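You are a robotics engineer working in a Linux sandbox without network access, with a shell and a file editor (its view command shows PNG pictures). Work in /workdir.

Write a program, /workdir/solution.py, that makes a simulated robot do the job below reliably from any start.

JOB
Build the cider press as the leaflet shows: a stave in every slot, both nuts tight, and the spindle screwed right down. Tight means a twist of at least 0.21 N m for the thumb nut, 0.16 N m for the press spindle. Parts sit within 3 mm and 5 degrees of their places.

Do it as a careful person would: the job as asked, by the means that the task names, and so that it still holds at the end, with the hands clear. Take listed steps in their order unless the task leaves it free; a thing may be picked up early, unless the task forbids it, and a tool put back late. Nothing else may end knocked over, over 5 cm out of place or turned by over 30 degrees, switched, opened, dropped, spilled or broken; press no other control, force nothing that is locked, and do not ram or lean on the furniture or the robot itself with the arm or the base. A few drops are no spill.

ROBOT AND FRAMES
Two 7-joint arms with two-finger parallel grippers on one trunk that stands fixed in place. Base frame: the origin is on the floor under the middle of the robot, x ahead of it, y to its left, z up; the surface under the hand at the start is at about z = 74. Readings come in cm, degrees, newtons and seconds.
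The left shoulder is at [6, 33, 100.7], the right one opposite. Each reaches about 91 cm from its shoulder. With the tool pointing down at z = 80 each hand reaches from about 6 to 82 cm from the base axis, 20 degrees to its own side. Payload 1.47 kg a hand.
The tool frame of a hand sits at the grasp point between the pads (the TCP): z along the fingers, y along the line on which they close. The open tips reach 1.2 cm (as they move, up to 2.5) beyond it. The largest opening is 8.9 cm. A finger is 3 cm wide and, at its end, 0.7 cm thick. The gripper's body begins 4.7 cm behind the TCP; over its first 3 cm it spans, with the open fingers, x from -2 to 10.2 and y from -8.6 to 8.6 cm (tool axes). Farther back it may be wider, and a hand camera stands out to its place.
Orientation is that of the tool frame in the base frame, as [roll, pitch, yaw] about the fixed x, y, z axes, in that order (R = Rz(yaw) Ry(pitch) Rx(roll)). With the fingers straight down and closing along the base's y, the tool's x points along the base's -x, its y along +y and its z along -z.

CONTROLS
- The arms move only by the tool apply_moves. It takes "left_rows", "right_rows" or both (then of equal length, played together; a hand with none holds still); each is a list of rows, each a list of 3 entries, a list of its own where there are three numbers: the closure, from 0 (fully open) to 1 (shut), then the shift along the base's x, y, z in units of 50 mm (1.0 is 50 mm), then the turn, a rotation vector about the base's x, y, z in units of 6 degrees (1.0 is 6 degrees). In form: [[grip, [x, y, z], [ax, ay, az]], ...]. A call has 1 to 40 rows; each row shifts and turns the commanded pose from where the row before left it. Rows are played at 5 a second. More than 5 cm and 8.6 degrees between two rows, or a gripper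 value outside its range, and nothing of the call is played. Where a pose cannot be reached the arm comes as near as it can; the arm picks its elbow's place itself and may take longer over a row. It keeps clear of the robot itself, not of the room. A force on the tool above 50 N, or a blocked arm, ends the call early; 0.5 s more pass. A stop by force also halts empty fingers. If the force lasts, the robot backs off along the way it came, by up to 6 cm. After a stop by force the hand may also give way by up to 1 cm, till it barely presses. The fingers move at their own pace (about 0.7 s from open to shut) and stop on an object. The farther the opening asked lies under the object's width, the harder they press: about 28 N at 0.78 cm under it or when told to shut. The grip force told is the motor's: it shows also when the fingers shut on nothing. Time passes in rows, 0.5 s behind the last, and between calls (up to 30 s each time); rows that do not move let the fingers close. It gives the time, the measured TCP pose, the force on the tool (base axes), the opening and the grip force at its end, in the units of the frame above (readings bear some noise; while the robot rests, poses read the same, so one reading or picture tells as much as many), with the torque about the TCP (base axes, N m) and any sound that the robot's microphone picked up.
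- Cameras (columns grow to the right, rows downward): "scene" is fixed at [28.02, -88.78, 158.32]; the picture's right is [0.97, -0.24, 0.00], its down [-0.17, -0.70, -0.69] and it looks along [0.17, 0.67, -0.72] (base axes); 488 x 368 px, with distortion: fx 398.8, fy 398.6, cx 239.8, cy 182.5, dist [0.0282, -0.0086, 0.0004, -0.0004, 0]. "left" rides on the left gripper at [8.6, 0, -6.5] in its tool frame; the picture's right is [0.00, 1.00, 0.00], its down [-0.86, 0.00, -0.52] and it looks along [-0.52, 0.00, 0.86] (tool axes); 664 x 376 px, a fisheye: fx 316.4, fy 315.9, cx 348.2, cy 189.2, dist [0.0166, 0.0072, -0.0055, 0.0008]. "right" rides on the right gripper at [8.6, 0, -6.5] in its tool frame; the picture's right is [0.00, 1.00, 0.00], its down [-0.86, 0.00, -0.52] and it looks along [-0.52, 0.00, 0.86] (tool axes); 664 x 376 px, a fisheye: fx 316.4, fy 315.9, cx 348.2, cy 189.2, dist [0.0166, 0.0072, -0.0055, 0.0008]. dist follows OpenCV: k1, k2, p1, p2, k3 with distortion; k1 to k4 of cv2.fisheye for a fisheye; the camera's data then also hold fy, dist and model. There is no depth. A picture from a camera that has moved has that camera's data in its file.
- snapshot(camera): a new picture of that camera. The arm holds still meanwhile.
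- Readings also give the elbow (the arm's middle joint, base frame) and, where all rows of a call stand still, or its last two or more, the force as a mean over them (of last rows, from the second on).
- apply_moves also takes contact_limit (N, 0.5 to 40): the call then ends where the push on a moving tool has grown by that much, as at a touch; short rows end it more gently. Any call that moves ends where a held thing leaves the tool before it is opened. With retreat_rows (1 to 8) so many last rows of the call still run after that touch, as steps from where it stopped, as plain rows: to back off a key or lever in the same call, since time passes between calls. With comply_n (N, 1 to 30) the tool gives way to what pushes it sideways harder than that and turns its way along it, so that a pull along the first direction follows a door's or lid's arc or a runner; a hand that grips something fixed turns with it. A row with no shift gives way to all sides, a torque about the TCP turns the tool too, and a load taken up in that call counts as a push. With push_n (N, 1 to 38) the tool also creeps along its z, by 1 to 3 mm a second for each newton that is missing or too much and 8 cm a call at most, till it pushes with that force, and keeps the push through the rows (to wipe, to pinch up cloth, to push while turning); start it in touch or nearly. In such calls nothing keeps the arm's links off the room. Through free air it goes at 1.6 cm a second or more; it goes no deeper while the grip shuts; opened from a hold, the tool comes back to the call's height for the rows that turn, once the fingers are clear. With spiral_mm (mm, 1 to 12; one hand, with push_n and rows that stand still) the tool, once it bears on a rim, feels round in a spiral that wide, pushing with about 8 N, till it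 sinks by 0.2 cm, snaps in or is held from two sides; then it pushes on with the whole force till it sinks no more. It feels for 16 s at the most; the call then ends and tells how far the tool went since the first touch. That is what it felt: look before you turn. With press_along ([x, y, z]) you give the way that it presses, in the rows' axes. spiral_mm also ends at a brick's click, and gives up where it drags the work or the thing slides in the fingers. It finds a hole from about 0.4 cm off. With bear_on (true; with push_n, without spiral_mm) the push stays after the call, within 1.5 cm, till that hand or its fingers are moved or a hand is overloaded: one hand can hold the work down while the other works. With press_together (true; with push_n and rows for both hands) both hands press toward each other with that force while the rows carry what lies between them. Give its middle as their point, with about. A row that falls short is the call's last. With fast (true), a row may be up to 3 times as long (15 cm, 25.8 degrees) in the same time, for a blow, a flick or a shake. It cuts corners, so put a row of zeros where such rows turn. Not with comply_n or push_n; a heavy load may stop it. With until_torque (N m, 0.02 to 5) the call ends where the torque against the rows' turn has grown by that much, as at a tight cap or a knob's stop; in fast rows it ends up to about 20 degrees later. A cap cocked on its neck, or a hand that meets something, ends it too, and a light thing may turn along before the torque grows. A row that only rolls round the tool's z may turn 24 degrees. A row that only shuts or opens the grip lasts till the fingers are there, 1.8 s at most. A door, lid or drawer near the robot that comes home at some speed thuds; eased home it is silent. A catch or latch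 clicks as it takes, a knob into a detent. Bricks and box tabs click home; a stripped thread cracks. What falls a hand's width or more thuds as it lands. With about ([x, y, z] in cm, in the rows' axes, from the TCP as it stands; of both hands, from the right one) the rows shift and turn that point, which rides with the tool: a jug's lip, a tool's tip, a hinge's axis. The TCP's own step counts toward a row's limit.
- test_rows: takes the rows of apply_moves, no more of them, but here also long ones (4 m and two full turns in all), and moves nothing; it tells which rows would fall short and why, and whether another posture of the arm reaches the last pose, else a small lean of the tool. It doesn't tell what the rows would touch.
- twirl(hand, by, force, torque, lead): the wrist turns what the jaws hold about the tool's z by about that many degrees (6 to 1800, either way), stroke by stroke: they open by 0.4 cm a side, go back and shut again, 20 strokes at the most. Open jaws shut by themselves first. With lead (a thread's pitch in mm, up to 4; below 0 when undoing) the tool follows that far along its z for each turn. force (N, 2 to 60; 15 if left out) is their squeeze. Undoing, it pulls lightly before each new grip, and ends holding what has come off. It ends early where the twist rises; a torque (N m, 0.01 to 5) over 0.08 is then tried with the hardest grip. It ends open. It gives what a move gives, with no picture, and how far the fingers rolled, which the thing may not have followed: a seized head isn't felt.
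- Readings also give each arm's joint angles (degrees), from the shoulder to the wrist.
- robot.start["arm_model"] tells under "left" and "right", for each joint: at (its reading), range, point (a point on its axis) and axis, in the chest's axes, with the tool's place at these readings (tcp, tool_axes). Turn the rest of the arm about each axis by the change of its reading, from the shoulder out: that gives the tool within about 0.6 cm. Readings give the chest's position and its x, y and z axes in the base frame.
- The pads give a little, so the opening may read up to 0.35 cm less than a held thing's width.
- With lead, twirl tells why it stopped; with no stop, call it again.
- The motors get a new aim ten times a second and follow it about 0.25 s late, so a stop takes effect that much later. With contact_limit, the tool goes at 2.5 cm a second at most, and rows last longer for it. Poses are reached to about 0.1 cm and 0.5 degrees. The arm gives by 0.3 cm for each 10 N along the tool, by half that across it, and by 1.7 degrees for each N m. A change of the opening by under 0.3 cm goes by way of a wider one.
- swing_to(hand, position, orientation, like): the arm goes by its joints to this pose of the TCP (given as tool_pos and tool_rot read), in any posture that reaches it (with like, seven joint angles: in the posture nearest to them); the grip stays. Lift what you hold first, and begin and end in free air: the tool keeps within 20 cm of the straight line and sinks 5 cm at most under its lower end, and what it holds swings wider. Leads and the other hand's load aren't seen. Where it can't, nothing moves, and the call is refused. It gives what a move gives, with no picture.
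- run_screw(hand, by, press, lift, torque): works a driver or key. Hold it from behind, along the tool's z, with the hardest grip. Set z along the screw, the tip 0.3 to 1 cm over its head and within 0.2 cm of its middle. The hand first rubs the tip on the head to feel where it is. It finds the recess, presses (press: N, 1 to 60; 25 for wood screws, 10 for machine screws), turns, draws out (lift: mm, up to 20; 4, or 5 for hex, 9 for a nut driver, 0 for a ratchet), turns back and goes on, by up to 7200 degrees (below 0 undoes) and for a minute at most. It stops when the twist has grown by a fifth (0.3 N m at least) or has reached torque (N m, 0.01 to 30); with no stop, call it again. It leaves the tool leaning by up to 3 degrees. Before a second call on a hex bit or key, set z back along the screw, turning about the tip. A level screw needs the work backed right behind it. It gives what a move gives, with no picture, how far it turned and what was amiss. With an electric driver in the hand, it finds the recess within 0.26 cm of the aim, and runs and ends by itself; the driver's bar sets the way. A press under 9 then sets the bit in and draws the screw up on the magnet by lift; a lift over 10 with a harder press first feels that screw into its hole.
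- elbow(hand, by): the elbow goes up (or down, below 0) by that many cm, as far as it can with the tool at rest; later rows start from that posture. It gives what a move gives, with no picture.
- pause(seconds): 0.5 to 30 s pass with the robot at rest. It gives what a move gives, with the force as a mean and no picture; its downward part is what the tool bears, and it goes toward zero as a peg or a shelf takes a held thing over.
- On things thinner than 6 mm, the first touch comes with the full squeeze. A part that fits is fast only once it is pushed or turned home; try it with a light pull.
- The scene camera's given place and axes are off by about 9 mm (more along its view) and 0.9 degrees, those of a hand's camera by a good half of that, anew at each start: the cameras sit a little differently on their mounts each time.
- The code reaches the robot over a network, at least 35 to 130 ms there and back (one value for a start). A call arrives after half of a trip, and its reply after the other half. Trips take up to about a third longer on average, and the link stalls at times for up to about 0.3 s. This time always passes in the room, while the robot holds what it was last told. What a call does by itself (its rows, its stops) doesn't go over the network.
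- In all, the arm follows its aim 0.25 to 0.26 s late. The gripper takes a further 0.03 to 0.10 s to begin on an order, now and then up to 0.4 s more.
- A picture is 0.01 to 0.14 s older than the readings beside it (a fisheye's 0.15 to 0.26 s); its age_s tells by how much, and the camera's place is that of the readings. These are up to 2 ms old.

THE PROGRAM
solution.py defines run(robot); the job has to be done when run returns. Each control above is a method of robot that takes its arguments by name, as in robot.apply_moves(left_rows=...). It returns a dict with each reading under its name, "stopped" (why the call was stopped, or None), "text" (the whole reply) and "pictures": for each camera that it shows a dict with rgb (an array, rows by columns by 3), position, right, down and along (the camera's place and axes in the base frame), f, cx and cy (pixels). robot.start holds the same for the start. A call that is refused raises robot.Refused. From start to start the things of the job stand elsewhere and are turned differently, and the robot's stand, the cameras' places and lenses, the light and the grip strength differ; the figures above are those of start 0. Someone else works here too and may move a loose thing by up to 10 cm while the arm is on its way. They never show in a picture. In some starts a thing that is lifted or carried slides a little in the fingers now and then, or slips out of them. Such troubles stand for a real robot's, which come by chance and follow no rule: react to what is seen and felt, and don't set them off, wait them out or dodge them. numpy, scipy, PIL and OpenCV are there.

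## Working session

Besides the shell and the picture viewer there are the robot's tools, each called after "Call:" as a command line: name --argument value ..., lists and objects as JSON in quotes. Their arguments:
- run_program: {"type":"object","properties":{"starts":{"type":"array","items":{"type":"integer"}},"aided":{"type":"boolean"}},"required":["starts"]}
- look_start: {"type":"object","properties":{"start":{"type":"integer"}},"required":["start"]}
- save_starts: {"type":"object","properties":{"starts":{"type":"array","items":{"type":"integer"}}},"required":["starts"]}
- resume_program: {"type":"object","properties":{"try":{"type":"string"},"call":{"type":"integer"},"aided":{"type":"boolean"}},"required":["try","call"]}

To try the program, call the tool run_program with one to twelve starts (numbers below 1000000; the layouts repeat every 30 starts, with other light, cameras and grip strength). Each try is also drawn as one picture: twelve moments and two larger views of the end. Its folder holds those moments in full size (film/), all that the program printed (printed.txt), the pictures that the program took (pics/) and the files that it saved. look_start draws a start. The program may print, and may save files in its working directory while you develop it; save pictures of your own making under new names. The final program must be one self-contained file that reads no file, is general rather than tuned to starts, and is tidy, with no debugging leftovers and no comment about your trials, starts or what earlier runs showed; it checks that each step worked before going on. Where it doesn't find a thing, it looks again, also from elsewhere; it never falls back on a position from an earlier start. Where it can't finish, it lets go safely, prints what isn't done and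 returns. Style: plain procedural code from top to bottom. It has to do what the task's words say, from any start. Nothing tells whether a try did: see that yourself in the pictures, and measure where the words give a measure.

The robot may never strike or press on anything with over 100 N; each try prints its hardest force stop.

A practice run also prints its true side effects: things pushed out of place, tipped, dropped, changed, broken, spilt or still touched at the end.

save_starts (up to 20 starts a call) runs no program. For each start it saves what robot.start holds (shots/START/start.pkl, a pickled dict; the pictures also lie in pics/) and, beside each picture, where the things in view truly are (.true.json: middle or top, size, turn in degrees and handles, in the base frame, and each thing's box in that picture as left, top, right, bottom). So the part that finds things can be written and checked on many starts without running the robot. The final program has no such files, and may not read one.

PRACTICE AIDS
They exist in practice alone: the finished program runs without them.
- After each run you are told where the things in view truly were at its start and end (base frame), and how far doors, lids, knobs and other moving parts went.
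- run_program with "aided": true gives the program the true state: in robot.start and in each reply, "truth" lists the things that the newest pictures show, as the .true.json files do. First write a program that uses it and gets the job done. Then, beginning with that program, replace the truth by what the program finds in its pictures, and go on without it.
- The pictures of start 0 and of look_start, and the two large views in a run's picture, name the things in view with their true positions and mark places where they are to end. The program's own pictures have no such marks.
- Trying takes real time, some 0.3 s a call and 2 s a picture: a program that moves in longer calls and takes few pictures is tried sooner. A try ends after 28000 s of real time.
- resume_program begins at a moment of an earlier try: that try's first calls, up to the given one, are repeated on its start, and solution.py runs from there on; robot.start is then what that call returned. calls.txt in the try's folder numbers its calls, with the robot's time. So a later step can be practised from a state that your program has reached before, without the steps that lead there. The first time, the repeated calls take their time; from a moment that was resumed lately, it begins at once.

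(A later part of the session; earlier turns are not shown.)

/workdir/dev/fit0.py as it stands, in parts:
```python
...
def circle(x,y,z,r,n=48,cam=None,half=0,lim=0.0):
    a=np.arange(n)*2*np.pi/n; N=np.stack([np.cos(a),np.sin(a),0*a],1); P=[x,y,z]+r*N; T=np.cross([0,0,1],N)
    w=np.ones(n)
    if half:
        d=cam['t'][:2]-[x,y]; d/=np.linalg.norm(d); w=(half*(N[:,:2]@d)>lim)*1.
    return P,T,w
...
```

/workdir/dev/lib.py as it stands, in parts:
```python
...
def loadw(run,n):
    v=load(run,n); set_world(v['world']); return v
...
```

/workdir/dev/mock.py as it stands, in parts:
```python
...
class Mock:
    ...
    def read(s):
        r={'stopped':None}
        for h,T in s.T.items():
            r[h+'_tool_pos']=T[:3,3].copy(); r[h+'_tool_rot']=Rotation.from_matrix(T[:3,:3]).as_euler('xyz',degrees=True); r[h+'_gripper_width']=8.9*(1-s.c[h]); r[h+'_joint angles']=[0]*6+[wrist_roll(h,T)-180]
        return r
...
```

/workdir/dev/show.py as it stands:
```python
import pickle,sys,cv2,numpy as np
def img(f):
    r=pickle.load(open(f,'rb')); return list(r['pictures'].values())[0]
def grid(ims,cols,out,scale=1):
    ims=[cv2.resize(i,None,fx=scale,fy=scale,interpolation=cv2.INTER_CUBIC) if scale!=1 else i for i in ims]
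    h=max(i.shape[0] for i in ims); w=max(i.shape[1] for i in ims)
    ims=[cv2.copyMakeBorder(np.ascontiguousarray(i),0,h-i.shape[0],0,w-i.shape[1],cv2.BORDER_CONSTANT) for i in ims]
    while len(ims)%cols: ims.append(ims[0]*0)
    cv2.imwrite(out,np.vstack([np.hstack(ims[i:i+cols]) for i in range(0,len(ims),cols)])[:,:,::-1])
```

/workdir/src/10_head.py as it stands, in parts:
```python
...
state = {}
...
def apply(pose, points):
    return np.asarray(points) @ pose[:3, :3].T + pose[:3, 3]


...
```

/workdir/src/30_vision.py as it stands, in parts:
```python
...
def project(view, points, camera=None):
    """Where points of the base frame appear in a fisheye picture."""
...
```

View /workdir/view/a.png

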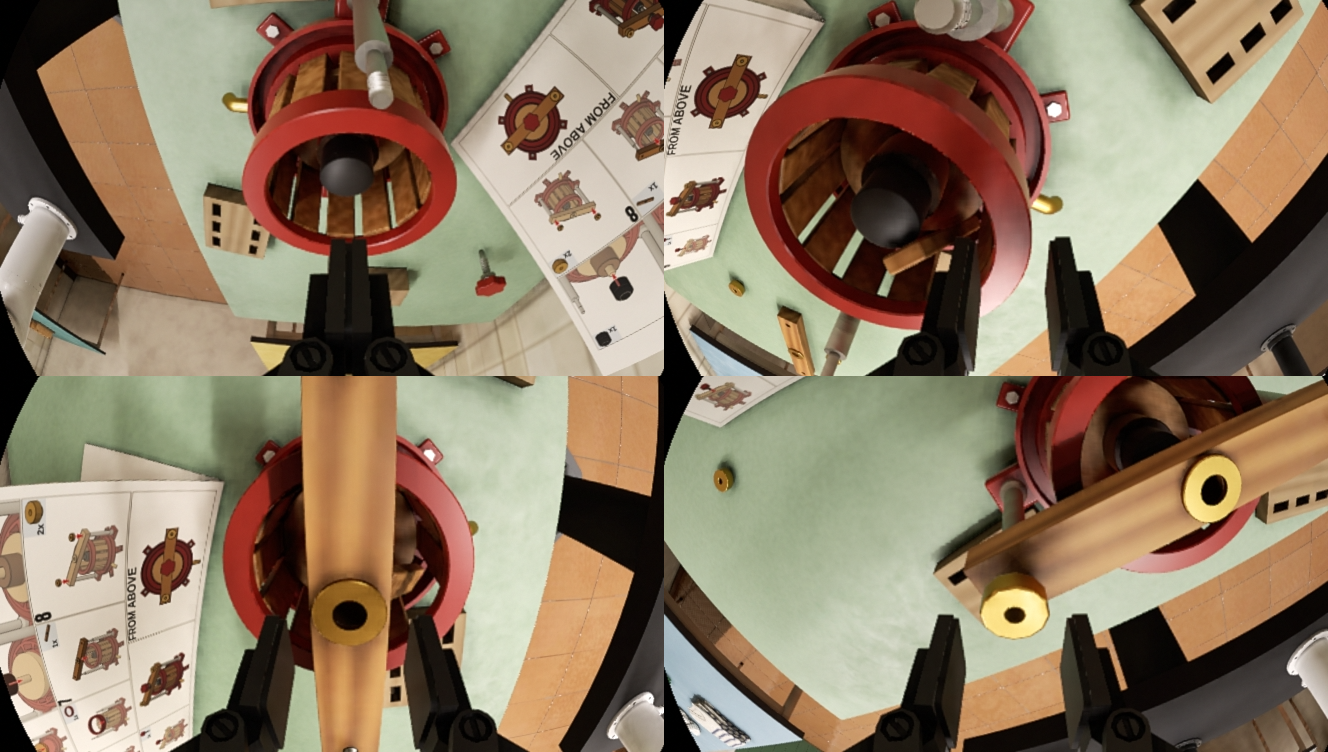

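```bash
cd /workdir && grep -v -e candidate -e joints -e "park" runs/028_start164/log.txt | grep -v -e "stopped $" -e "grip error" | grep -n "" | sed -n '33,190p' | cut -c1-170
```

```text
33:[79 176s] picture 19
34:[79 176s] sight plate 0.06 [ 66.86 -17.7   74.     0.     0.    -0.5 ]
35:[82 182s] picture 20
36:[82 182s] sight plate 0.04 [ 66.83 -17.72  74.     0.     0.    -0.5 ]
37:[83 183s] gripped 1.61 27.8 [-1.1, -0.3, -0.2]
38:[89 192s]    ease 0 [-0.   -0.04 -0.01] [-0.   -0.   -0.22]
39:[90 194s] slide 0.02 [-0.4, 0.1, 0.2] [0.03, 0.01, -0.01]
40:[93 198s] picture 21
41:[93 198s] check plate 0.74 [-0.01  0.02  0.    0.    0.    0.  ]
42:[93 198s] PLAN spacer right 1.1 4.8 1.6 lead 4.7 leans [10, 10] [  58.53   -0.02   80.23   -0.     -0.   -149.98]
43:[98 207s] picture 22
44:[98 207s] sight spacer 0.03 [ 64.48 -32.72  74.     0.     0.    -0.5 ]
45:[101 212s] picture 23
46:[101 212s] sight spacer 0.18 [ 64.32 -32.65  74.     0.     0.    -0.5 ]
47:[102 214s] gripped 4.46 28.1 [-0.3, 0.2, 0.4]
48:[109 226s]    ease 0 [0.01 0.04 0.05] [-0.16 -0.32 -0.37]
49:[110 228s] slide 5.0 [-0.1, 0.7, 0.5] [0.03, 0.02, 0.06]
50:[111 245s] pushed 4.97 [1.4, -2.0, 8.4] None
51:[113 246s] picture 24
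52:[113 246s] slid -0.62 0.48
53:[115 249s]    ease 0 [ 0.04 -0.01  0.02] [-0.1   0.17 -0.12]
54:[116 251s] slide 4.98 [-0.6, 1.2, 0.1] [0.03, 0.05, -0.01]
55:[117 268s] pushed 4.97 [0.1, -3.3, 8.4] None
56:[119 269s] picture 25
57:[119 269s] slid -0.63 0.48
58:[123 274s]    ease 0 [0.02 0.1  0.13] [-0.02  0.22  0.06]
59:[124 276s] slide 4.97 [0.6, -0.2, 0.2] [-0.01, 0.03, 0.0]
60:[125 293s] pushed 4.95 [0.6, -3.8, 8.2] None
61:[127 294s] picture 26
62:[127 294s] slid -0.86 0.4
63:[131 299s]    ease 0 [ 0.06 -0.02 -0.01] [0.34 0.2  0.01]
64:[132 300s] slide 4.95 [0.9, 0.0, 0.2] [0.02, 0.01, -0.03]
65:[133 317s] pushed 4.81 [1.5, 3.8, 6.9] None
66:[135 319s] picture 27
67:[135 319s] slid -0.78 0.37
68:[137 322s]    ease 0 [0.02 0.02 0.  ] [-0.17 -0.1   0.02]
69:[138 331s] slide 0.47 [-0.7, 0.8, 1.0] [0.02, -0.03, 0.01]
70:[141 334s] picture 28
71:[141 334s] check spacer 0.22 [ 0.03 -0.03  0.    0.    0.    0.  ]
72:[147 344s] picture 29
73:[150 348s] picture 30
74:[153 352s] picture 31
75:[156 356s] picture 32
76:[159 359s] picture 33
77:[159 359s] hunt scores [0.4 0.4 0.4 0.4 0.4]
78:[159 359s]    evidence [(159, -1.0), (155, -1.0), (155, -1.0), (154, -1.0), (159, -1.0), (157, 1.0), (153, 1.0), (152, 1.0), (153, 1.0), (153, 1.0), (-99, 1.0), (-84, 
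79:[159 359s] locate spacer 0.85 [59.23  0.28 81.7 ] tilt 1.6
80:[159 359s] PLAN spacer right 0.9 4.8 1.6 lead 4.7 leans [9, 10] [  58.53   -0.02   80.23   -0.     -0.   -149.98]
81:[165 389s] gripped 4.45 28.1 [0.3, 0.0, 0.0]
82:[171 398s]    ease 0 [-0.01  0.01 -0.03] [ 0.12  0.35 -0.27]
83:[172 400s] slide 4.49 [-0.5, -0.5, -0.3] [0.02, 0.02, 0.02]
84:[173 411s] pushed 0.06 [0.0, -0.4, 0.3] stopped in row 5 (right hand): it sank and bears again, or is held from two sides; the commanded pose is now the measured one
85:[174 413s] slide 0.04 [0.8, -0.3, 1.4] [0.06, -0.01, 0.02]
86:[177 416s] picture 34
87:[177 416s] check spacer 0.24 [-0.12 -0.16  0.    0.    0.    0.  ]
88:[183 426s] picture 35
89:[186 430s] picture 36
90:[189 434s] picture 37
91:[192 438s] picture 38
92:[195 442s] picture 39
93:[195 442s] hunt scores [0.45 0.45 0.45 0.45 0.44]
94:[195 442s]    evidence [(141, 1.0), (142, 1.0), (137, 1.0), (142, 1.0), (138, 1.0), (142, -1.0), (142, -1.0), (140, -1.0), (143, -1.0), (143, -1.0), (142, 1.0), (-94, 
95:[195 442s] locate spacer 0.82 [58.58  0.45 81.65] tilt 1.5
96:[195 442s] PLAN spacer right 0.9 4.8 1.6 lead 4.7 leans [9, 10] [  58.53   -0.02   80.23   -0.     -0.   -149.98]
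97:[201 472s] gripped 4.65 28.1 [-1.0, -0.9, -0.1]
98:[207 481s]    ease 0 [-0.   -0.05  0.  ] [-0.13 -0.15  0.17]
99:[208 488s] slide 1.61 [-0.2, 0.6, 0.6] [0.04, -0.03, 0.01]
100:[209 505s] pushed 1.59 [-1.8, 0.0, 7.1] None
101:[211 506s] picture 40
102:[211 506s] slid -1.54 0.72
103:[214 510s] picture 41
104:[214 510s] check spacer 0.29 [-0.07 -0.02  0.    0.    0.    0.  ]
105:[220 520s] picture 42
106:[223 524s] picture 43
107:[226 528s] picture 44
108:[229 532s] picture 45
109:[232 536s] picture 46
110:[232 536s] hunt scores [0.43 0.43 0.43 0.43 0.43]
111:[232 536s]    evidence [(140, 1.0), (144, 1.0), (142, 1.0), (150, -1.0), (143, 1.0), (147, -1.0), (151, -1.0), (150, -1.0), (144, 1.0), (150, -1.0), (140, 1.0), (138,
112:[232 536s] locate spacer 0.82 [58.34  0.37 81.67] tilt 0.7
113:[232 536s] PLAN spacer right 0.4 4.8 1.6 lead 4.7 leans [9, 10] [  58.53   -0.02   80.23   -0.     -0.   -149.98]
114:[238 564s] gripped 4.48 27.7 [-1.2, 0.2, 2.5]
115:[244 574s]    ease 0 [ 0.01 -0.03  0.04] [ 0.01  0.13 -0.01]
116:[245 583s] slide 0.05 [-0.4, 0.4, 0.6] [0.03, 0.0, 0.02]
117:[248 586s] picture 47
118:[248 586s] check spacer 0.83 [ 0.08 -0.02  0.    0.    0.    0.  ]
119:[248 586s] PLAN thrust block right 0.9 3.75 1.6 lead 1.7 leans [0, 0] [  58.53   -0.02   83.25   -0.     -0.   -149.98]
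120:[253 596s] picture 48
121:[253 596s] sight thrust block 0.09 [ 65.78 -42.68  74.     0.     0.    -0.5 ]
122:[256 601s] picture 49
123:[256 601s] sight thrust block 0.01 [ 65.79 -42.67  74.     0.     0.    -0.5 ]
124:[257 602s] gripped 3.75 27.9 [0.6, -0.5, -0.2]
125:[263 614s]    ease 0 [-0.04  0.02  0.05] [ 0.05 -0.09 -0.32]
126:[264 618s] slide -0.04 [-0.3, 0.5, -2.1] [0.0, -0.01, -0.02]
127:[267 622s] picture 50
128:[267 622s] check thrust block 0.69 [0.01 0.02 0.   0.   0.   0.  ]
129:[267 622s] PLAN stave right 1.1 1.0 1.6 lead 1.8 leans [10, 10] [ 64.51  -0.01  77.     0.     0.   -89.98]
130:[272 631s] picture 51
131:[272 631s] sight rack 0.04 [49.43 20.65 74.    0.    0.   84.88]
132:[275 637s] picture 52
133:[275 637s] sight rack 0.01 [49.44 20.65 74.    0.    0.   84.82]
134:[276 638s] gripped 0.98 28.1 [-1.2, 0.5, -0.2]
135:[283 652s]    ease 0 [-0.01  0.    0.01] [-0.1   0.1   0.12]
136:[284 657s] slide 0.02 [-0.4, 0.4, 0.6] [0.0, 0.0, -0.01]
137:[287 660s] picture 53
138:[287 660s] check stave 0.62 [ 0.07 -0.01  0.    0.    0.   -1.57]
139:[287 660s] PLAN stave right 1.5 1.0 1.6 lead 1.8 leans [0, 0] [  63.71   -3.01   77.     -0.     -0.   -119.98]
140:[291 668s] picture 54
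141:[291 668s] sight rack 0.03 [ 49.28 -23.22  74.     0.     0.   -81.73]
142:[294 674s] picture 55
143:[294 674s] sight rack 0.07 [ 49.31 -23.26  74.     0.     0.   -81.87]
144:[295 676s] gripped 1.03 27.8 [-0.1, 0.2, 0.5]
145:[302 691s]    ease 0 [ 0.02  0.03 -0.01] [ 0.04 -0.14  0.01]
146:[303 696s] slide 0.01 [-0.5, -1.2, 0.0] [-0.02, 0.02, 0.03]
147:[306 699s] picture 56
148:[306 699s] check stave 0.53 [ 0.07 -0.01  0.    0.    0.   -0.35]
149:[306 699s] PLAN stave left 1.8 1.0 1.6 lead 1.8 leans [0, 0] [ 63.7    2.99  77.     0.     0.   120.02]
150:[314 717s] picture 57
151:[314 717s] sight rack 0.11 [49.41 20.6  74.    0.    0.   85.18]
152:[317 722s] picture 58
153:[317 722s] sight rack 0.05 [49.42 20.62 74.    0.    0.   85.05]
154:[318 724s] gripped 1.01 28.2 [1.0, 0.0, 0.1]
155:[327 739s]    ease 0 [-0.03  0.06  0.02] [ 0.14 -0.04  0.13]
156:[328 744s] slide 0.17 [-0.2, 0.4, 0.5] [0.01, -0.03, -0.01]
157:[331 747s] picture 59
158:[331 747s] check stave 0.69 [ 0.03  0.07  0.    0.    0.   -0.08]
159:[331 747s] PLAN stave right 1.9 1.0 1.6 lead 1.8 leans [0, 0] [  61.51   -5.2    77.     -0.     -0.   -149.98]
160:[339 764s] picture 60
161:[339 764s] sight rack 0.08 [ 49.29 -23.2   74.     0.     0.   -81.75]
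162:[342 770s] picture 61
163:[342 770s] sight rack 0.06 [ 49.3  -23.25  74.     0.     0.   -81.65]
164:[343 772s] gripped 1.0 27.9 [-0.1, 0.1, 0.0]
165:[352 788s]    ease 0 [ 0.08 -0.01  0.06] [-0.3  -0.29 -0.37]
166:[353 793s] slide -0.01 [0.1, 0.4, -0.3] [-0.01, 0.02, 0.01]
167:[356 796s] picture 62
168:[356 796s] check stave 0.72 [-0.1   0.04  0.    0.    0.    0.84]
169:[356 796s] PLAN stave left 1.8 1.0 1.6 lead 1.8 leans [0, 0] [ 61.51   5.19  77.     0.     0.   150.02]
170:[364 813s] picture 63
171:[364 813s] sight rack 0.06 [49.44 20.6  74.    0.    0.   85.23]
172:[367 819s] picture 64
173:[367 819s] sight rack 0.05 [49.43 20.63 74.    0.    0.   85.14]
174:[368 821s] gripped 1.01 27.6 [0.1, 0.3, -0.3]
175:[376 836s]    ease 0 [-0.05 -0.02  0.01] [-0.12  0.19 -0.08]
176:[377 840s] slide 0.0 [0.2, 0.1, -0.1] [0.03, 0.0, 0.01]
177:[380 844s] picture 65
178:[380 844s] check stave 0.88 [-0.    0.03  0.    0.    0.   -0.4 ]
179:[380 844s] PLAN stave left 4.6 1.0 1.6 lead 1.8 leans [28, 28] [  58.51   -6.01   77.     -0.     -0.   -179.98]
180:[385 852s] picture 66
181:[385 852s] sight rack 0.07 [ 49.25 -23.27  74.     0.     0.   -81.77]
182:[388 857s] picture 67
183:[388 857s] sight rack 0.07 [ 49.27 -23.22  74.     0.     0.   -81.85]
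184:[389 859s] gripped 1.02 27.8 [-1.0, -0.3, -0.3]
185:[390 862s] MISHAP the stave has slipped out of the fingers
186:[391 862s] stopped stopped in row 2 (left hand): the held thing left the tool; the commanded pose is now the measured one
187:[399 881s] picture 68
188:[402 884s] picture 69
189:[405 888s] picture 70
190:[408 892s] picture 71
```

View /workdir/runs/028_start164/film.png

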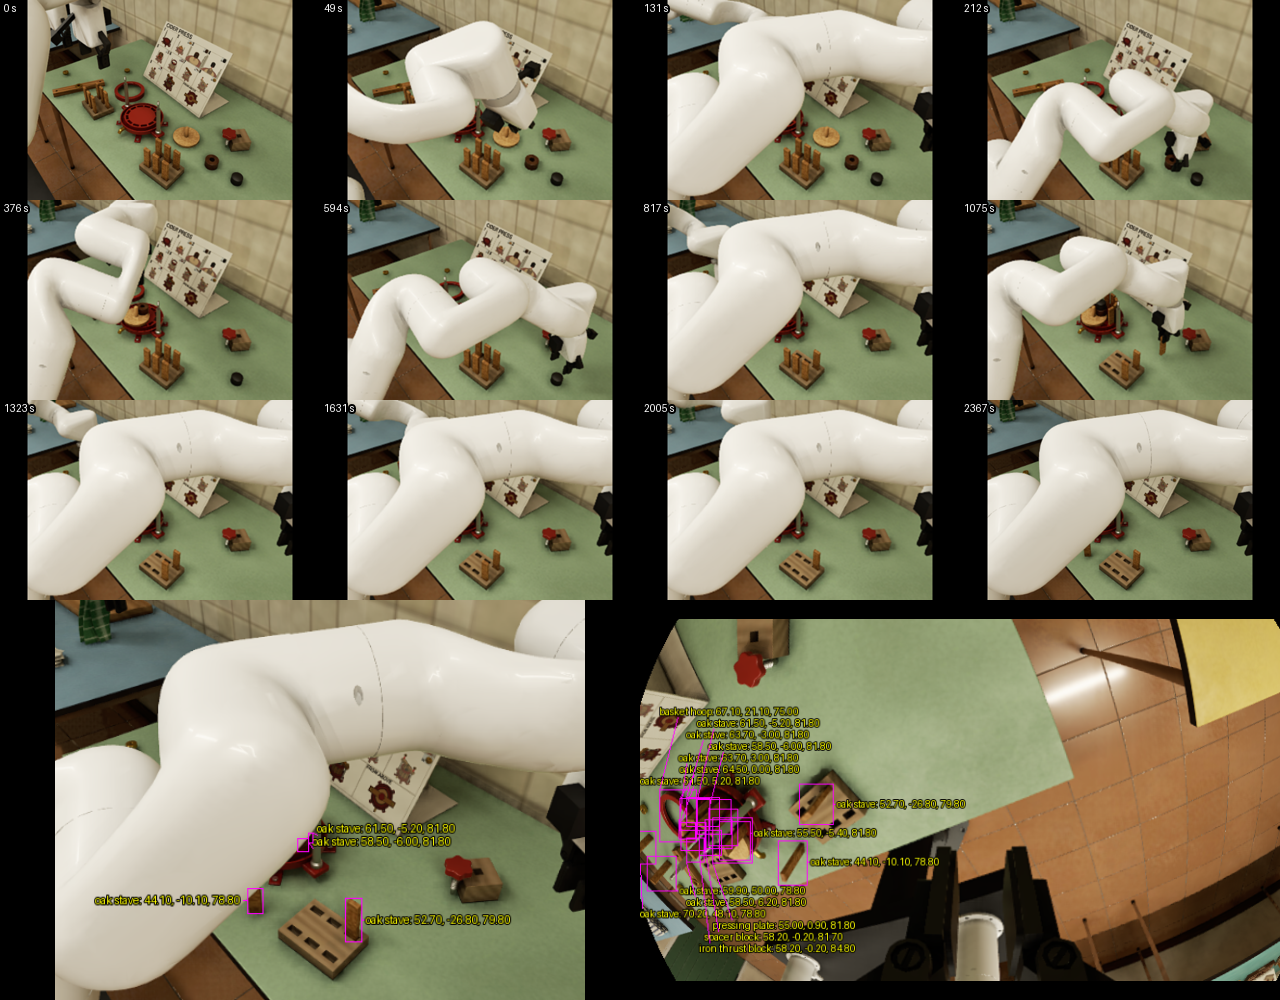

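```bash
cd /workdir && cat > /tmp/a.py <<'E'
exec(open('/workdir/dev/lib.py').read())
ims=[]
for n in (22,23,24,27,28,31,34,47):
    v=loadw('028_start164',n); im=v['rgb'].copy()
    for t in state['things']:
        if t['kind'] in('spacer',):
            for p in project(v,apply(t['pose'],t['model']['edges'][::2,0])): cv2.circle(im,tuple(np.round(p).astype(int).tolist()),1,(0,0,255),-1)
    ims.append(im[20:,130:560])
grid(ims,3,'view/a.png',1.05)
E
python3 /tmp/a.py; for d in runs/024_start101 runs/025_start1* runs/028_start1*; do echo "$d $(grep -v -e candidate -e joints -e park -e picture -e stopped $d/log.txt | grep -m1 -A7 'PLAN spacer' | grep -e 'PLAN spacer' -e 'sight' -e 'grip error' -e gripped -e slide -e 'check' -e pushed | cut -d']' -f2- | tr -s ' ' | cut -c1-62 | tr '\n' '|')"; done
```

```text
runs/024_start101  PLAN spacer right 1.6 4.8 1.6 lead 4.7 leans [10, 10] [ 53.48| sight spacer 0.03 [ 55.62 -34.74 74. 0. 0. -0.5 ]| sight spacer 0.02 [ 55.61 -34.75 74. 0. 0. -0.5 ]| grip error [ 0.07 0.03 -0. 0.2 0.1 0.23]| gripped 4.8 27.6 [-0.1, -0.8, -0.1]| slide -0.02 [0.5, -0.4, 1.0] [-0.04, -0.04, 0.01]| check spacer 0.71 [ 0. -0.03 0. 0. 0. 0. ]|
runs/025_start123  PLAN spacer right 1.4 4.8 1.6 lead 4.7 leans [10, 10] [ 48.59| sight spacer 0.03 [ 37.84 -58.42 74. 0. 0. -0.5 ]| sight spacer 0.04 [ 37.81 -58.4 74. 0. 0. -0.5 ]| grip error [ 0.12 -0.02 -0.05 -0.1 -0.1 -0.22]| gripped 4.78 25.2 [-0.3, 0.5, -0.2]| slide -0.01 [-0.4, 0.4, -0.6] [-0.03, -0.03, -0.01]| check spacer 0.67 [-0.04 0. 0. 0. 0. 0. ]|
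runs/025_start124  PLAN spacer right 1.2 4.8 1.6 lead 4.7 leans [10, 10] [ 58.54| sight spacer 0.05 [ 58.43 -43.58 74. 0. 0. -0.5 ]| sight spacer 0.05 [ 58.39 -43.59 74. 0. 0. -0.5 ]| grip error [ 0.01 -0.01 -0.01 0.2 0.1 -0.17]| gripped 4.64 27.8 [-0.5, 0.2, 0.1]| slide -0.03 [-0.6, 0.0, 0.2] [0.02, 0.0, -0.01]| check spacer 0.72 [-0.02 0.02 0. 0. 0. -0. ]|
runs/025_start125  PLAN spacer right 1.6 4.8 1.6 lead 4.7 leans [10, 10] [ 53.46| sight spacer 0.11 [ 43.1 -45.46 74. 0. 0. -0.5 ]| sight spacer 0.02 [ 43.09 -45.45 74. 0. 0. -0.5 ]| grip error [ 0.02 -0.06 -0.04 0. -0.1 -0. ]| gripped 4.69 27.9 [0.8, 0.8, 0.4]| slide 0.01 [-0.4, 0.7, 1.0] [0.0, 0.02, 0.01]| check spacer 0.75 [-0.01 -0.01 0. 0. 0. 0. ]|
runs/025_start127  PLAN spacer right 1.2 4.8 1.6 lead 4.7 leans [10, 10] [ 48.59| sight spacer 0.04 [ 45.28 -33.93 74. 0. 0. -0.5 ]| sight spacer 0.06 [ 45.21 -33.94 74. 0. 0. -0.5 ]| grip error [-0.04 0.07 -0.04 -0.2 0. 0.17]| gripped 4.41 27.3 [-0.1, -0.1, 3.3]| slide -0.03 [0.7, -0.4, 1.3] [-0.03, -0.02, 0.01]| check spacer 0.69 [-0.03 0.05 0. 0. 0. -0. ]|
runs/025_start128  PLAN spacer right 1.2 4.8 1.6 lead 4.7 leans [10, 10] [ 63.52| sight spacer 0.07 [ 51.6 -48.7 74. 0. 0. -0.5]| sight spacer 0.06 [ 51.54 -48.7 74. 0. 0. -0.5 ]| grip error [0.09 0.06 0.05 0.1 0.1 0.12]| gripped 4.76 28.1 [-0.1, -0.5, -0.2]| slide -0.04 [-0.4, 1.0, 0.2] [-0.01, 0.06, 0.0]| check spacer 0.66 [-0.08 0.06 0. 0. 0. 0. ]|
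runs/025_start130  PLAN spacer right 3.6 4.8 1.6 lead 4.7 leans [28, 28] [ 63.49| sight spacer 0.07 [80.37 -3.52 74. 0. 0. -0.5 ]| sight spacer 0.03 [80.39 -3.54 74. 0. 0. -0.5 ]| grip error [ 0.03 0.06 -0.05 0. -0.2 -0.2 ]| gripped 4.44 22.7 [0.3, 0.1, 0.4]| slide -0.05 [-0.1, 0.2, 0.6] [-0.02, 0.01, 0.0]| check spacer 0.78 [-0.15 0.02 0. 0. 0. -0. ]|
runs/025_start137  PLAN spacer right 2.9 4.8 1.6 lead 4.7 leans [28, 28] [ 53.45| sight spacer 0.04 [ 80.16 -51.42 74. 0. 0. -0.5 ]| sight spacer 0.13 [ 80.25 -51.52 74. 0. 0. -0.5 ]| grip error [0.05 0.07 0.08 0. 0.1 0.2 ]| gripped 4.68 26.0 [-0.1, -0.5, -0.7]| slide -0.03 [0.8, 0.6, 0.8] [0.05, -0.02, 0.0]| check spacer 0.62 [ 0.07 0.01 0. 0. 0. -0. ]|
runs/025_start140  PLAN spacer right 1.1 4.8 1.6 lead 4.7 leans [0, 0] [ 63.58 -| sight spacer 0.02 [ 44.78 -27.4 74. 0. 0. -0.5 ]| sight spacer 0.05 [ 44.83 -27.4 74. 0. 0. -0.5 ]| grip error [-0.05 0.1 0.03 0. 0.1 0. ]| gripped 4.75 27.6 [-0.1, -0.7, -0.8]| slide -0.03 [-0.8, -0.9, 1.1] [-0.03, 0.0, 0.01]| check spacer 0.77 [-0.01 -0.05 0. 0. 0. 0. ]|
runs/025_start142  PLAN spacer right 1.2 4.8 1.6 lead 4.7 leans [10, 10] [ 63.61| sight spacer 0.06 [ 52.65 -41.41 74. 0. 0. -0.5 ]| sight spacer 0.06 [ 52.59 -41.38 74. 0. 0. -0.5 ]| grip error [ 0.09 0.02 -0. 0. 0.1 0.2 ]| gripped 4.73 27.9 [0.1, 0.3, -0.1]| slide -0.02 [-0.2, -0.1, 0.0] [0.06, -0.05, -0.03]| check spacer 0.75 [-0.12 -0.03 0. 0. 0. 0. ]|
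runs/025_start148  PLAN spacer right 3.5 4.8 1.6 lead 4.7 leans [28, 28] [ 58.52| sight spacer 0.04 [ 85.2 -35.84 74. 0. 0. -0.5 ]| sight spacer 0.03 [ 85.21 -35.87 74. 0. 0. -0.5 ]| grip error [-0. 0.08 -0.02 0. 0. -0.2 ]| gripped 4.46 23.8 [-0.6, -0.3, 0.1]| slide 0.01 [-0.5, 0.1, 1.0] [0.01, -0.02, -0.01]| check spacer 0.72 [-0.03 -0.03 0. 0. 0. -0. ]|
runs/028_start153  PLAN spacer right 1.4 4.8 1.6 lead 4.7 leans [10, 10] [ 48.54| sight spacer 0.01 [ 37.85 -58.4 74. 0. 0. -0.5 ]| sight spacer 0.05 [ 37.8 -58.38 74. 0. 0. -0.5 ]| grip error [ 0.04 0.04 -0.08 -0.2 -0.2 -0.03]| gripped 4.79 28.4 [0.5, 0.1, 0.7]| slide -0.03 [0.2, 0.5, 0.8] [0.02, 0.04, -0.01]| check spacer 0.83 [-0.1 -0.03 0. 0. 0. 0. ]|
runs/028_start154  PLAN spacer right 1.2 4.8 1.6 lead 4.7 leans [10, 10] [ 58.52| sight spacer 0.04 [ 58.36 -43.57 74. 0. 0. -0.5 ]| sight spacer 0.04 [ 58.31 -43.58 74. 0. 0. -0.5 ]| grip error [-0. 0.02 -0.06 -0. 0.2 -0.1 ]| gripped 4.66 21.8 [0.4, 0.5, -0.2]| slide -0.03 [1.1, -0.6, 1.1] [0.01, -0.02, -0.01]| check spacer 0.59 [-0.07 0.05 0. 0. 0. -0. ]|
runs/028_start156  PLAN spacer right 0.8 4.8 1.6 lead 4.7 leans [10, 10] [ 58.49| sight spacer 0.06 [40.75 -3.08 74. 0. 0. -0.5 ]| sight spacer 0.06 [40.69 -3.11 74. 0. 0. -0.5 ]| grip error [ 0.17 -0.03 0.11 -0. -0. 0.2 ]| gripped 4.69 27.7 [0.5, 0.3, -0.2]| slide -0.02 [0.3, 0.2, 0.5] [-0.01, 0.02, -0.02]| check spacer 0.76 [-0.13 0.08 0. 0. 0. -0. ]|
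runs/028_start158  PLAN spacer right 1.2 4.8 1.6 lead 4.7 leans [10, 10] [ 63.55| sight spacer 0.09 [ 51.63 -48.74 74. 0. 0. -0.5 ]| sight spacer 0.04 [ 51.65 -48.77 74. 0. 0. -0.5 ]| grip error [ 0.01 0.08 0.09 -0. 0.1 -0.1 ]| gripped 4.77 23.5 [0.5, 0.2, -0.1]| slide 0.03 [0.2, 0.5, 0.8] [0.0, 0.0, 0.03]| check spacer 0.74 [-0.03 0.06 0. 0. 0. 0. ]|
runs/028_start159  PLAN spacer right 0.8 4.8 1.6 lead 4.7 leans [0, 0] [ 48.55 -| sight spacer 0.03 [64.78 0.41 74. 0. 0. -0.5 ]| sight spacer 0.04 [64.82 0.42 74. 0. 0. -0.5 ]| grip error [-0. 0.05 0.02 -0.2 0. 0. ]| gripped 4.81 22.0 [0.0, 0.3, -0.3]| slide -0.02 [0.2, 0.5, 0.1] [-0.02, -0.05, 0.0]| check spacer 0.78 [-0.12 0.02 0. 0. 0. -0. ]|
runs/028_start162  PLAN spacer right 0.8 4.8 1.6 lead 4.7 leans [0, 0] [ 48.57 -| sight spacer 0.03 [ 34.8 -13.81 74. 0. 0. -0.5 ]| sight spacer 0.01 [ 34.81 -13.8 74. 0. 0. -0.5 ]| grip error [-0.02 0.08 -0.05 0.1 0.2 0. ]| gripped 4.73 28.0 [0.4, 0.4, -0.7]| slide 0.0 [-0.6, -0.6, -0.1] [0.0, -0.03, 0.0]| check spacer 0.65 [-0.03 0.03 0. 0. 0. 0. ]|
runs/028_start163  PLAN spacer right 0.8 4.8 1.6 lead 4.7 leans [10, 10] [ 53.59| sight spacer 0.05 [ 39.13 -28.24 74. 0. 0. -0.5 ]| sight spacer 0.01 [ 39.14 -28.24 74. 0. 0. -0.5 ]| grip error [ 0.03 0.01 -0.01 -0. 0. 0.1 ]| gripped 4.61 27.4 [0.3, -0.1, -0.6]| slide -0.04 [-0.3, 0.4, -0.1] [0.02, -0.01, 0.0]| check spacer 0.8 [-0.14 0.01 0. 0. 0. -0. ]|
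runs/028_start164  PLAN spacer right 1.1 4.8 1.6 lead 4.7 leans [10, 10] [ 58.53| sight spacer 0.03 [ 64.48 -32.72 74. 0. 0. -0.5 ]| sight spacer 0.18 [ 64.32 -32.65 74. 0. 0. -0.5 ]| grip error [ 0.23 0.03 0.09 0.2 0.2 -0.06]| gripped 4.46 28.1 [-0.3, 0.2, 0.4]| slide 5.0 [-0.1, 0.7, 0.5] [0.03, 0.02, 0.06]| pushed 4.97 [1.4, -2.0, 8.4] None|
runs/028_start165  PLAN spacer right 0.8 4.8 1.6 lead 4.7 leans [0, 0] [ 53.6 -1| sight spacer 0.01 [ 42.01 -24.77 74. 0. 0. -0.5 ]| sight spacer 0.02 [ 42.03 -24.76 74. 0. 0. -0.5 ]| grip error [-0.03 0.11 0.06 -0.4 -0. -0.1 ]| gripped 4.6 27.5 [1.1, -0.6, 0.9]| slide -0.01 [-0.1, 0.3, 0.3] [0.02, 0.01, 0.04]| check spacer 0.84 [ 0.01 0.02 0. 0. 0. -0. ]|
runs/028_start166  PLAN spacer right 1.9 4.8 1.6 lead 4.7 leans [0, 0] [ 48.49 0| sight spacer 0.03 [ 67.61 -21.94 74. 0. 0. -0.5 ]| sight spacer 0.03 [ 67.63 -21.95 74. 0. 0. -0.5 ]| grip error [ 0.06 0.07 0.05 0.1 -0.1 0.2 ]| gripped 4.43 27.4 [0.6, -0.4, -0.3]| slide -0.03 [-0.4, 0.3, 0.5] [0.01, 0.02, -0.01]| check spacer 0.76 [ 0.09 -0.09 0. 0. 0. 0. ]|
runs/028_start170  PLAN spacer right 1.1 4.8 1.6 lead 4.7 leans [0, 0] [ 63.55 -| sight spacer 0.06 [ 44.83 -27.39 74. 0. 0. -0.5 ]| sight spacer 0.01 [ 44.84 -27.39 74. 0. 0. -0.5 ]| grip error [-0.05 0.03 0.02 -0.1 0.1 -0. ]| gripped 4.77 28.1 [-0.4, 0.4, 0.4]| slide -0.03 [1.1, 0.4, -0.8] [-0.05, 0.01, -0.02]| check spacer 0.77 [-0.08 0.01 0. 0. 0. 0. ]|
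runs/028_start172  PLAN spacer right 1.2 4.8 1.6 lead 4.7 leans [10, 10] [ 63.51| sight spacer 0.05 [ 52.65 -41.42 74. 0. 0. -0.5 ]| sight spacer 0.08 [ 52.58 -41.38 74. 0. 0. -0.5 ]| grip error [ 0.03 -0.06 -0.03 0. -0. 0.2 ]| gripped 4.73 28.4 [0.0, -0.5, 0.5]| slide 0.0 [0.0, -0.8, 0.4] [-0.01, -0.01, 0.01]| check spacer 0.76 [-0.14 0.06 0. 0. 0. -0. ]|
```

View /workdir/view/a.png

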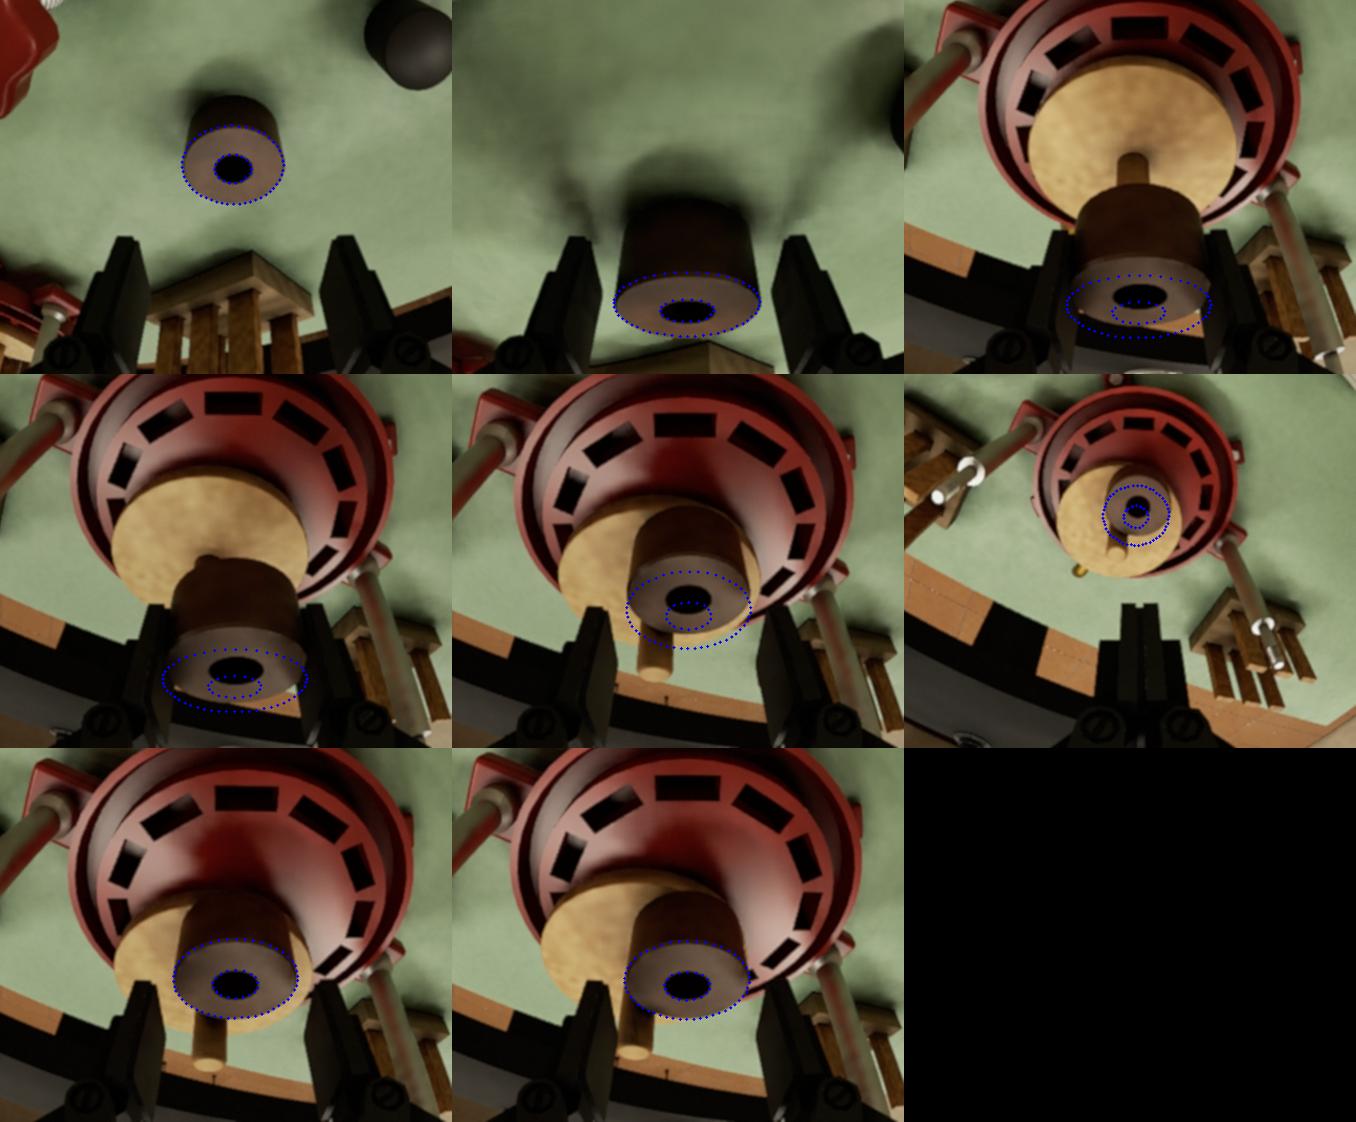

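```bash
cd /workdir && grep -v -e candidate -e joints -e "park" runs/028_start165/log.txt | grep -v -e "stopped $" | grep -A400 "PLAN nut" | cut -c1-190 | grep -v -e picture -e "hunt scores" | head -120
```

```text
[423 833s] PLAN nut left 1.1 2.9 1.6 lead 0.6 leans [0, 0] [ 53.5   -4.61  92.     0.     0.   135.04]
[431 849s] sight nut 0.04 [69.01 20.35 74.    0.    0.   -0.5 ]
[434 854s] sight nut 0.05 [68.98 20.39 74.    0.    0.   -0.5 ]
[434 854s] grip error [ 0.1  -0.05 -0.14  0.2   0.   -0.1 ]
[435 856s] gripped 2.95 26.8 [0.7, 0.3, 1.1]
[437 861s] MISHAP the nut has slipped out of the fingers
[454 885s]    evidence [(70, -0.0), (72, -0.0), (7, -0.0), (68, -0.0), (4, 0.1), (18, -0.1), (29, -0.0), (20, -0.0), (17, -0.1), (-3, -0.2), (-117, 1.0), (-80, 1.0)]
[454 885s] locate nut 0.72 [60.8   5.54 75.25] tilt 91.3
[454 885s] PLAN nut left 0.1 1.6 1.6 lead 0.0 leans [1, 1] [ 64.35   4.72  75.48  24.56 -98.14  75.44]
[459 926s] grip error [ 0.05 -0.    0.07 -0.06  0.2  -0.17]
[460 928s] gripped 1.61 27.9 [-0.2, 0.4, -0.5]
[468 938s]    ease 0 [-0.04  0.01  0.08] [-0.05  0.13  0.  ]
[469 940s] slide -0.23 [-1.4, 1.0, 2.8] [0.05, 0.09, 0.0]
[472 943s] check nut 0.56 [-0.1   0.13  0.    0.   -0.   -0.  ]
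[490 968s]    evidence [(19, -0.0), (11, -0.0), (17, -0.0), (17, -0.0), (18, -0.0), (62, -0.0), (63, -0.0), (62, -0.0), (10, -0.1), (61, -0.0), (64, -0.0), (-109, -0.0)]
[490 968s] locate nut 0.7 [64.08  4.01 75.31] tilt 90.7
[490 968s] PLAN nut left 0.0 1.6 1.6 lead 0.0 leans [1, 1] [ 64.34   4.72  75.47  25.44 -97.59  76.57]
[499 1019s] grip error [-0.    0.03  0.03  0.02  0.07 -0.15]
[500 1021s] gripped 1.6 27.9 [-1.1, -0.3, -0.4]
[507 1029s]    ease 0 [ 0.03  0.   -0.05] [ 0.04  0.09 -0.  ]
[508 1032s] slide -0.14 [-0.5, -0.7, 0.2] [-0.02, -0.04, 0.0]
[511 1035s] check nut 0.71 [-0.12  0.27  0.   -0.   -0.    0.  ]
[529 1060s]    evidence [(5, -0.0), (-2, -0.0), (8, -0.0), (-1, -0.0), (3, 0.0), (55, -0.0), (61, -0.0), (58, -0.0), (54, -0.0), (57, -0.0), (57, -0.0), (57, -0.0)]
[529 1060s] locate nut 0.69 [64.04  4.03 75.33] tilt 91.0
[529 1060s] PLAN nut left 0.0 1.6 1.6 lead 0.0 leans [1, 1] [ 64.33   4.73  75.48  44.51 -85.72  58.49]
[538 1101s] grip error [-0.11 -0.01  0.07  0.19  0.32 -0.14]
[539 1103s] gripped 1.58 27.7 [-0.3, -0.3, 0.2]
[547 1112s]    ease 0 [-0.05 -0.01 -0.03] [-0.31  0.03 -0.  ]
[548 1114s] slide -0.23 [-0.5, 0.2, 2.2] [-0.03, 0.02, 0.01]
[551 1117s] check nut 0.52 [ 0.09 -0.23  0.    0.   -0.   -0.  ]
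[569 1142s]    evidence [(59, -0.0), (62, -0.0), (61, -0.0), (58, -0.0), (59, -0.0), (11, -0.1), (5, -0.0), (-4, 0.2), (-1, 0.1), (2, 0.1), (65, -0.0), (64, -0.0)]
[569 1142s] locate nut 0.7 [64.03  4.   75.33] tilt 90.8
[569 1142s] PLAN nut left 0.0 1.6 1.6 lead 0.0 leans [1, 1] [ 64.33   4.73  75.47  44.73 -85.47  58.85]
[578 1194s] grip error [-0.06 -0.05  0.03 -0.12 -0.16 -0.02]
[579 1195s] gripped 1.59 28.3 [-0.2, 0.3, 0.2]
[588 1206s]    ease 0 [ 0.02 -0.04  0.02] [ 0.  0. -0.]
[589 1208s] slide -0.14 [-0.3, -0.1, 0.6] [0.01, 0.0, 0.02]
[592 1211s] check nut 0.62 [-0.02 -0.05  0.   -0.   -0.   -0.  ]
[610 1236s]    evidence [(19, 0.0), (10, -0.0), (15, 0.0), (14, 0.0), (16, 0.0), (21, -0.1), (17, -0.1), (13, -0.1), (6, -0.2), (14, -0.1), (53, -0.0), (55, -0.0)]
[610 1236s] locate nut 0.66 [64.04  4.   75.3 ] tilt 91.2
[610 1236s] PLAN nut left 0.0 1.6 1.6 lead 0.0 leans [1, 1] [ 64.33   4.73  75.48  44.83 -85.88  58.59]
[619 1284s] grip error [-0.06  0.07 -0.02  0.16 -0.13 -0.13]
[620 1285s] gripped 1.6 28.1 [-0.3, 0.1, 0.3]
[628 1294s]    ease 0 [ 0.05  0.02 -0.05] [-0.  0.  0.]
[629 1296s] slide -0.17 [0.8, -0.3, 0.5] [0.05, 0.04, 0.0]
[632 1300s] check nut 0.71 [ 0.22 -0.38 -0.    0.   -0.   -0.  ]
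[650 1324s]    evidence [(4, 0.0), (4, -0.0), (6, 0.0), (-3, -0.0), (3, 0.0), (7, -0.2), (-9, -0.1), (7, -0.2), (-4, -0.1), (-1, -0.1), (54, -0.0), (51, -0.0)]
[650 1324s] locate nut 0.66 [64.04  3.94 75.29] tilt 90.8
[650 1324s] PLAN nut left 0.0 1.6 1.6 lead 0.0 leans [1, 1] [ 64.32   4.73  75.47  45.04 -85.42  59.09]
[659 1369s] grip error [ 0.01  0.09 -0.06  0.2   0.14  0.17]
[660 1370s] gripped 1.6 27.7 [-1.5, 0.1, -0.2]
[667 1379s]    ease 0 [ 0.04 -0.02 -0.08] [ 0.  0. -0.]
[668 1381s] slide -0.17 [-0.3, 0.1, 0.7] [-0.01, -0.03, 0.05]
[671 1384s] check nut 0.61 [-0.18  0.17 -0.    0.    0.   -0.  ]
[689 1409s]    evidence [(14, -0.0), (25, -0.0), (21, -0.0), (21, -0.0), (10, -0.0), (59, -0.0), (8, -0.1), (8, -0.1), (5, -0.1), (-14, -0.1), (60, -0.0), (60, -0.0)]
[689 1409s] locate nut 0.68 [64.02  4.04 75.27] tilt 91.0
[689 1409s] PLAN nut left 0.0 1.6 1.6 lead 0.0 leans [1, 1] [ 64.32   4.73  75.47  45.03 -85.63  58.92]
[698 1459s] grip error [ 0.07 -0.05  0.08  0.05  0.08 -0.03]
[699 1461s] gripped 1.61 28.3 [0.1, 0.7, -0.5]
[708 1470s]    ease 0 [ 0.05 -0.04  0.01] [0. 0. 0.]
[709 1472s] slide -0.04 [-1.0, -0.5, 0.8] [-0.01, 0.02, -0.03]
[712 1476s] check nut 0.62 [-0.17  0.1   0.    0.   -0.   -0.  ]
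[730 1500s]    evidence [(61, -0.0), (60, -0.0), (61, -0.0), (60, -0.0), (59, -0.0), (-5, -0.0), (-1, -0.0), (1, -0.0), (2, -0.0), (4, -0.0), (61, -0.0), (61, -0.0)]
[730 1500s] locate nut 0.69 [64.07  4.01 75.33] tilt 91.3
[730 1500s] PLAN nut left 0.0 1.6 1.6 lead 0.0 leans [1, 1] [ 64.32   4.73  75.48  45.36 -85.88  58.96]
[739 1544s] grip error [-0.03 -0.01  0.01 -0.05 -0.03  0.18]
[740 1546s] gripped 1.6 27.8 [0.3, -0.9, 0.9]
[747 1554s]    ease 0 [ 0.04 -0.   -0.05] [-0. -0.  0.]
[748 1556s] slide -0.15 [0.3, 0.3, -0.4] [-0.04, -0.01, -0.01]
[751 1560s] check nut 0.62 [-0.31  0.33  0.    0.    0.   -0.  ]
[769 1584s]    evidence [(7, -0.0), (6, -0.0), (13, -0.1), (3, -0.0), (12, -0.0), (53, -0.0), (52, -0.0), (50, -0.0), (19, -0.0), (51, -0.0), (55, -0.0), (55, -0.0)]
[769 1584s] locate nut 0.66 [64.03  4.05 75.35] tilt 91.0
[769 1584s] PLAN nut left 0.0 1.6 1.6 lead 0.0 leans [1, 1] [ 52.31  16.74  75.47  45.64 -85.42  59.53]
[778 1631s] grip error [ 0.03  0.06  0.06 -0.16  0.14 -0.11]
[779 1632s] gripped 1.62 28.2 [-0.4, 0.1, 0.5]
[787 1643s]    ease 0 [ 0.05  0.03 -0.01] [0. 0. 0.]
[788 1644s] slide -0.1 [0.7, 0.4, -0.5] [0.0, -0.03, -0.01]
[791 1648s] check nut 0.67 [-0.25  0.17  0.    0.   -0.    0.  ]
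[809 1672s]    evidence [(56, -0.0), (56, -0.0), (56, -0.0), (57, -0.0), (58, -0.0), (3, -0.0), (5, -0.0), (6, -0.0), (-2, 0.1), (12, -0.0), (59, -0.0), (-56, -0.0)]
[809 1672s] locate nut 0.68 [52.07 16.07 75.26] tilt 91.0
[809 1672s] PLAN nut left 0.2 1.6 1.6 lead 0.0 leans [1, 1] [ 51.7   13.26  75.45 -58.31  71.33  44.95]
[814 1714s] grip error [ 0.   -0.03  0.01  0.2  -0.05 -0.12]
[815 1716s] gripped 1.63 27.5 [0.5, 0.3, 0.2]
[822 1724s]    ease 0 [0.02 0.02 0.05] [0. 0. 0.]
[823 1727s] slide -0.19 [0.0, -0.2, 0.0] [0.0, 0.0, -0.03]
[826 1730s] check nut 0.32 [-0.01  0.02  0.   -0.   -0.    0.  ]
[844 1755s]    evidence [(8, 0.0), (11, -0.0), (11, -0.0), (6, -0.0), (8, -0.0), (2, -0.2), (14, -0.1), (18, -0.1), (13, -0.1), (0, -0.1), (3, 0.1), (-73, -0.0)]
[844 1755s] locate nut 0.53 [51.91 13.96 75.2 ] tilt 97.6
[844 1755s] PLAN nut left 5.5 2.9 1.6 lead 0.6 leans [25, 57] [ 53.5   -4.61  92.     0.     0.   135.04]
[849 1781s] grip error [ 0.05  0.07 -0.09 -0.2  -0.08 -0.14]
[850 1783s] gripped 2.89 27.9 [0.1, 0.0, 0.1]
[857 1798s]    ease 0 [-0.04  0.    0.03] [ 0.08  0.03 -0.43]
[858 1800s] slide 0.64 [-1.5, 0.4, 0.8] [0.01, -0.02, 0.05]
[859 1804s] pushed -0.99 [-1.0, 1.3, 0.9] stopped in row 5 (left hand): it sank and bears again, or is held from two sides; the commanded pose is now the measured one
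[860 1806s] slide -0.52 [0.8, 0.2, -0.9] [0.01, 0.0, 0.02]
[863 1809s] check nut 0.55 [ 0.02 -0.01  0.    0.    0.    0.  ]
[871 1829s] screw nut 0.35 0.58 [53.49 -4.58 91.78  0.    0.    0.  ]
[871 1829s] MISHAP the nut is not seen on its thread
[871 1829s] TROUBLE the nut is not in its place after many tries
```

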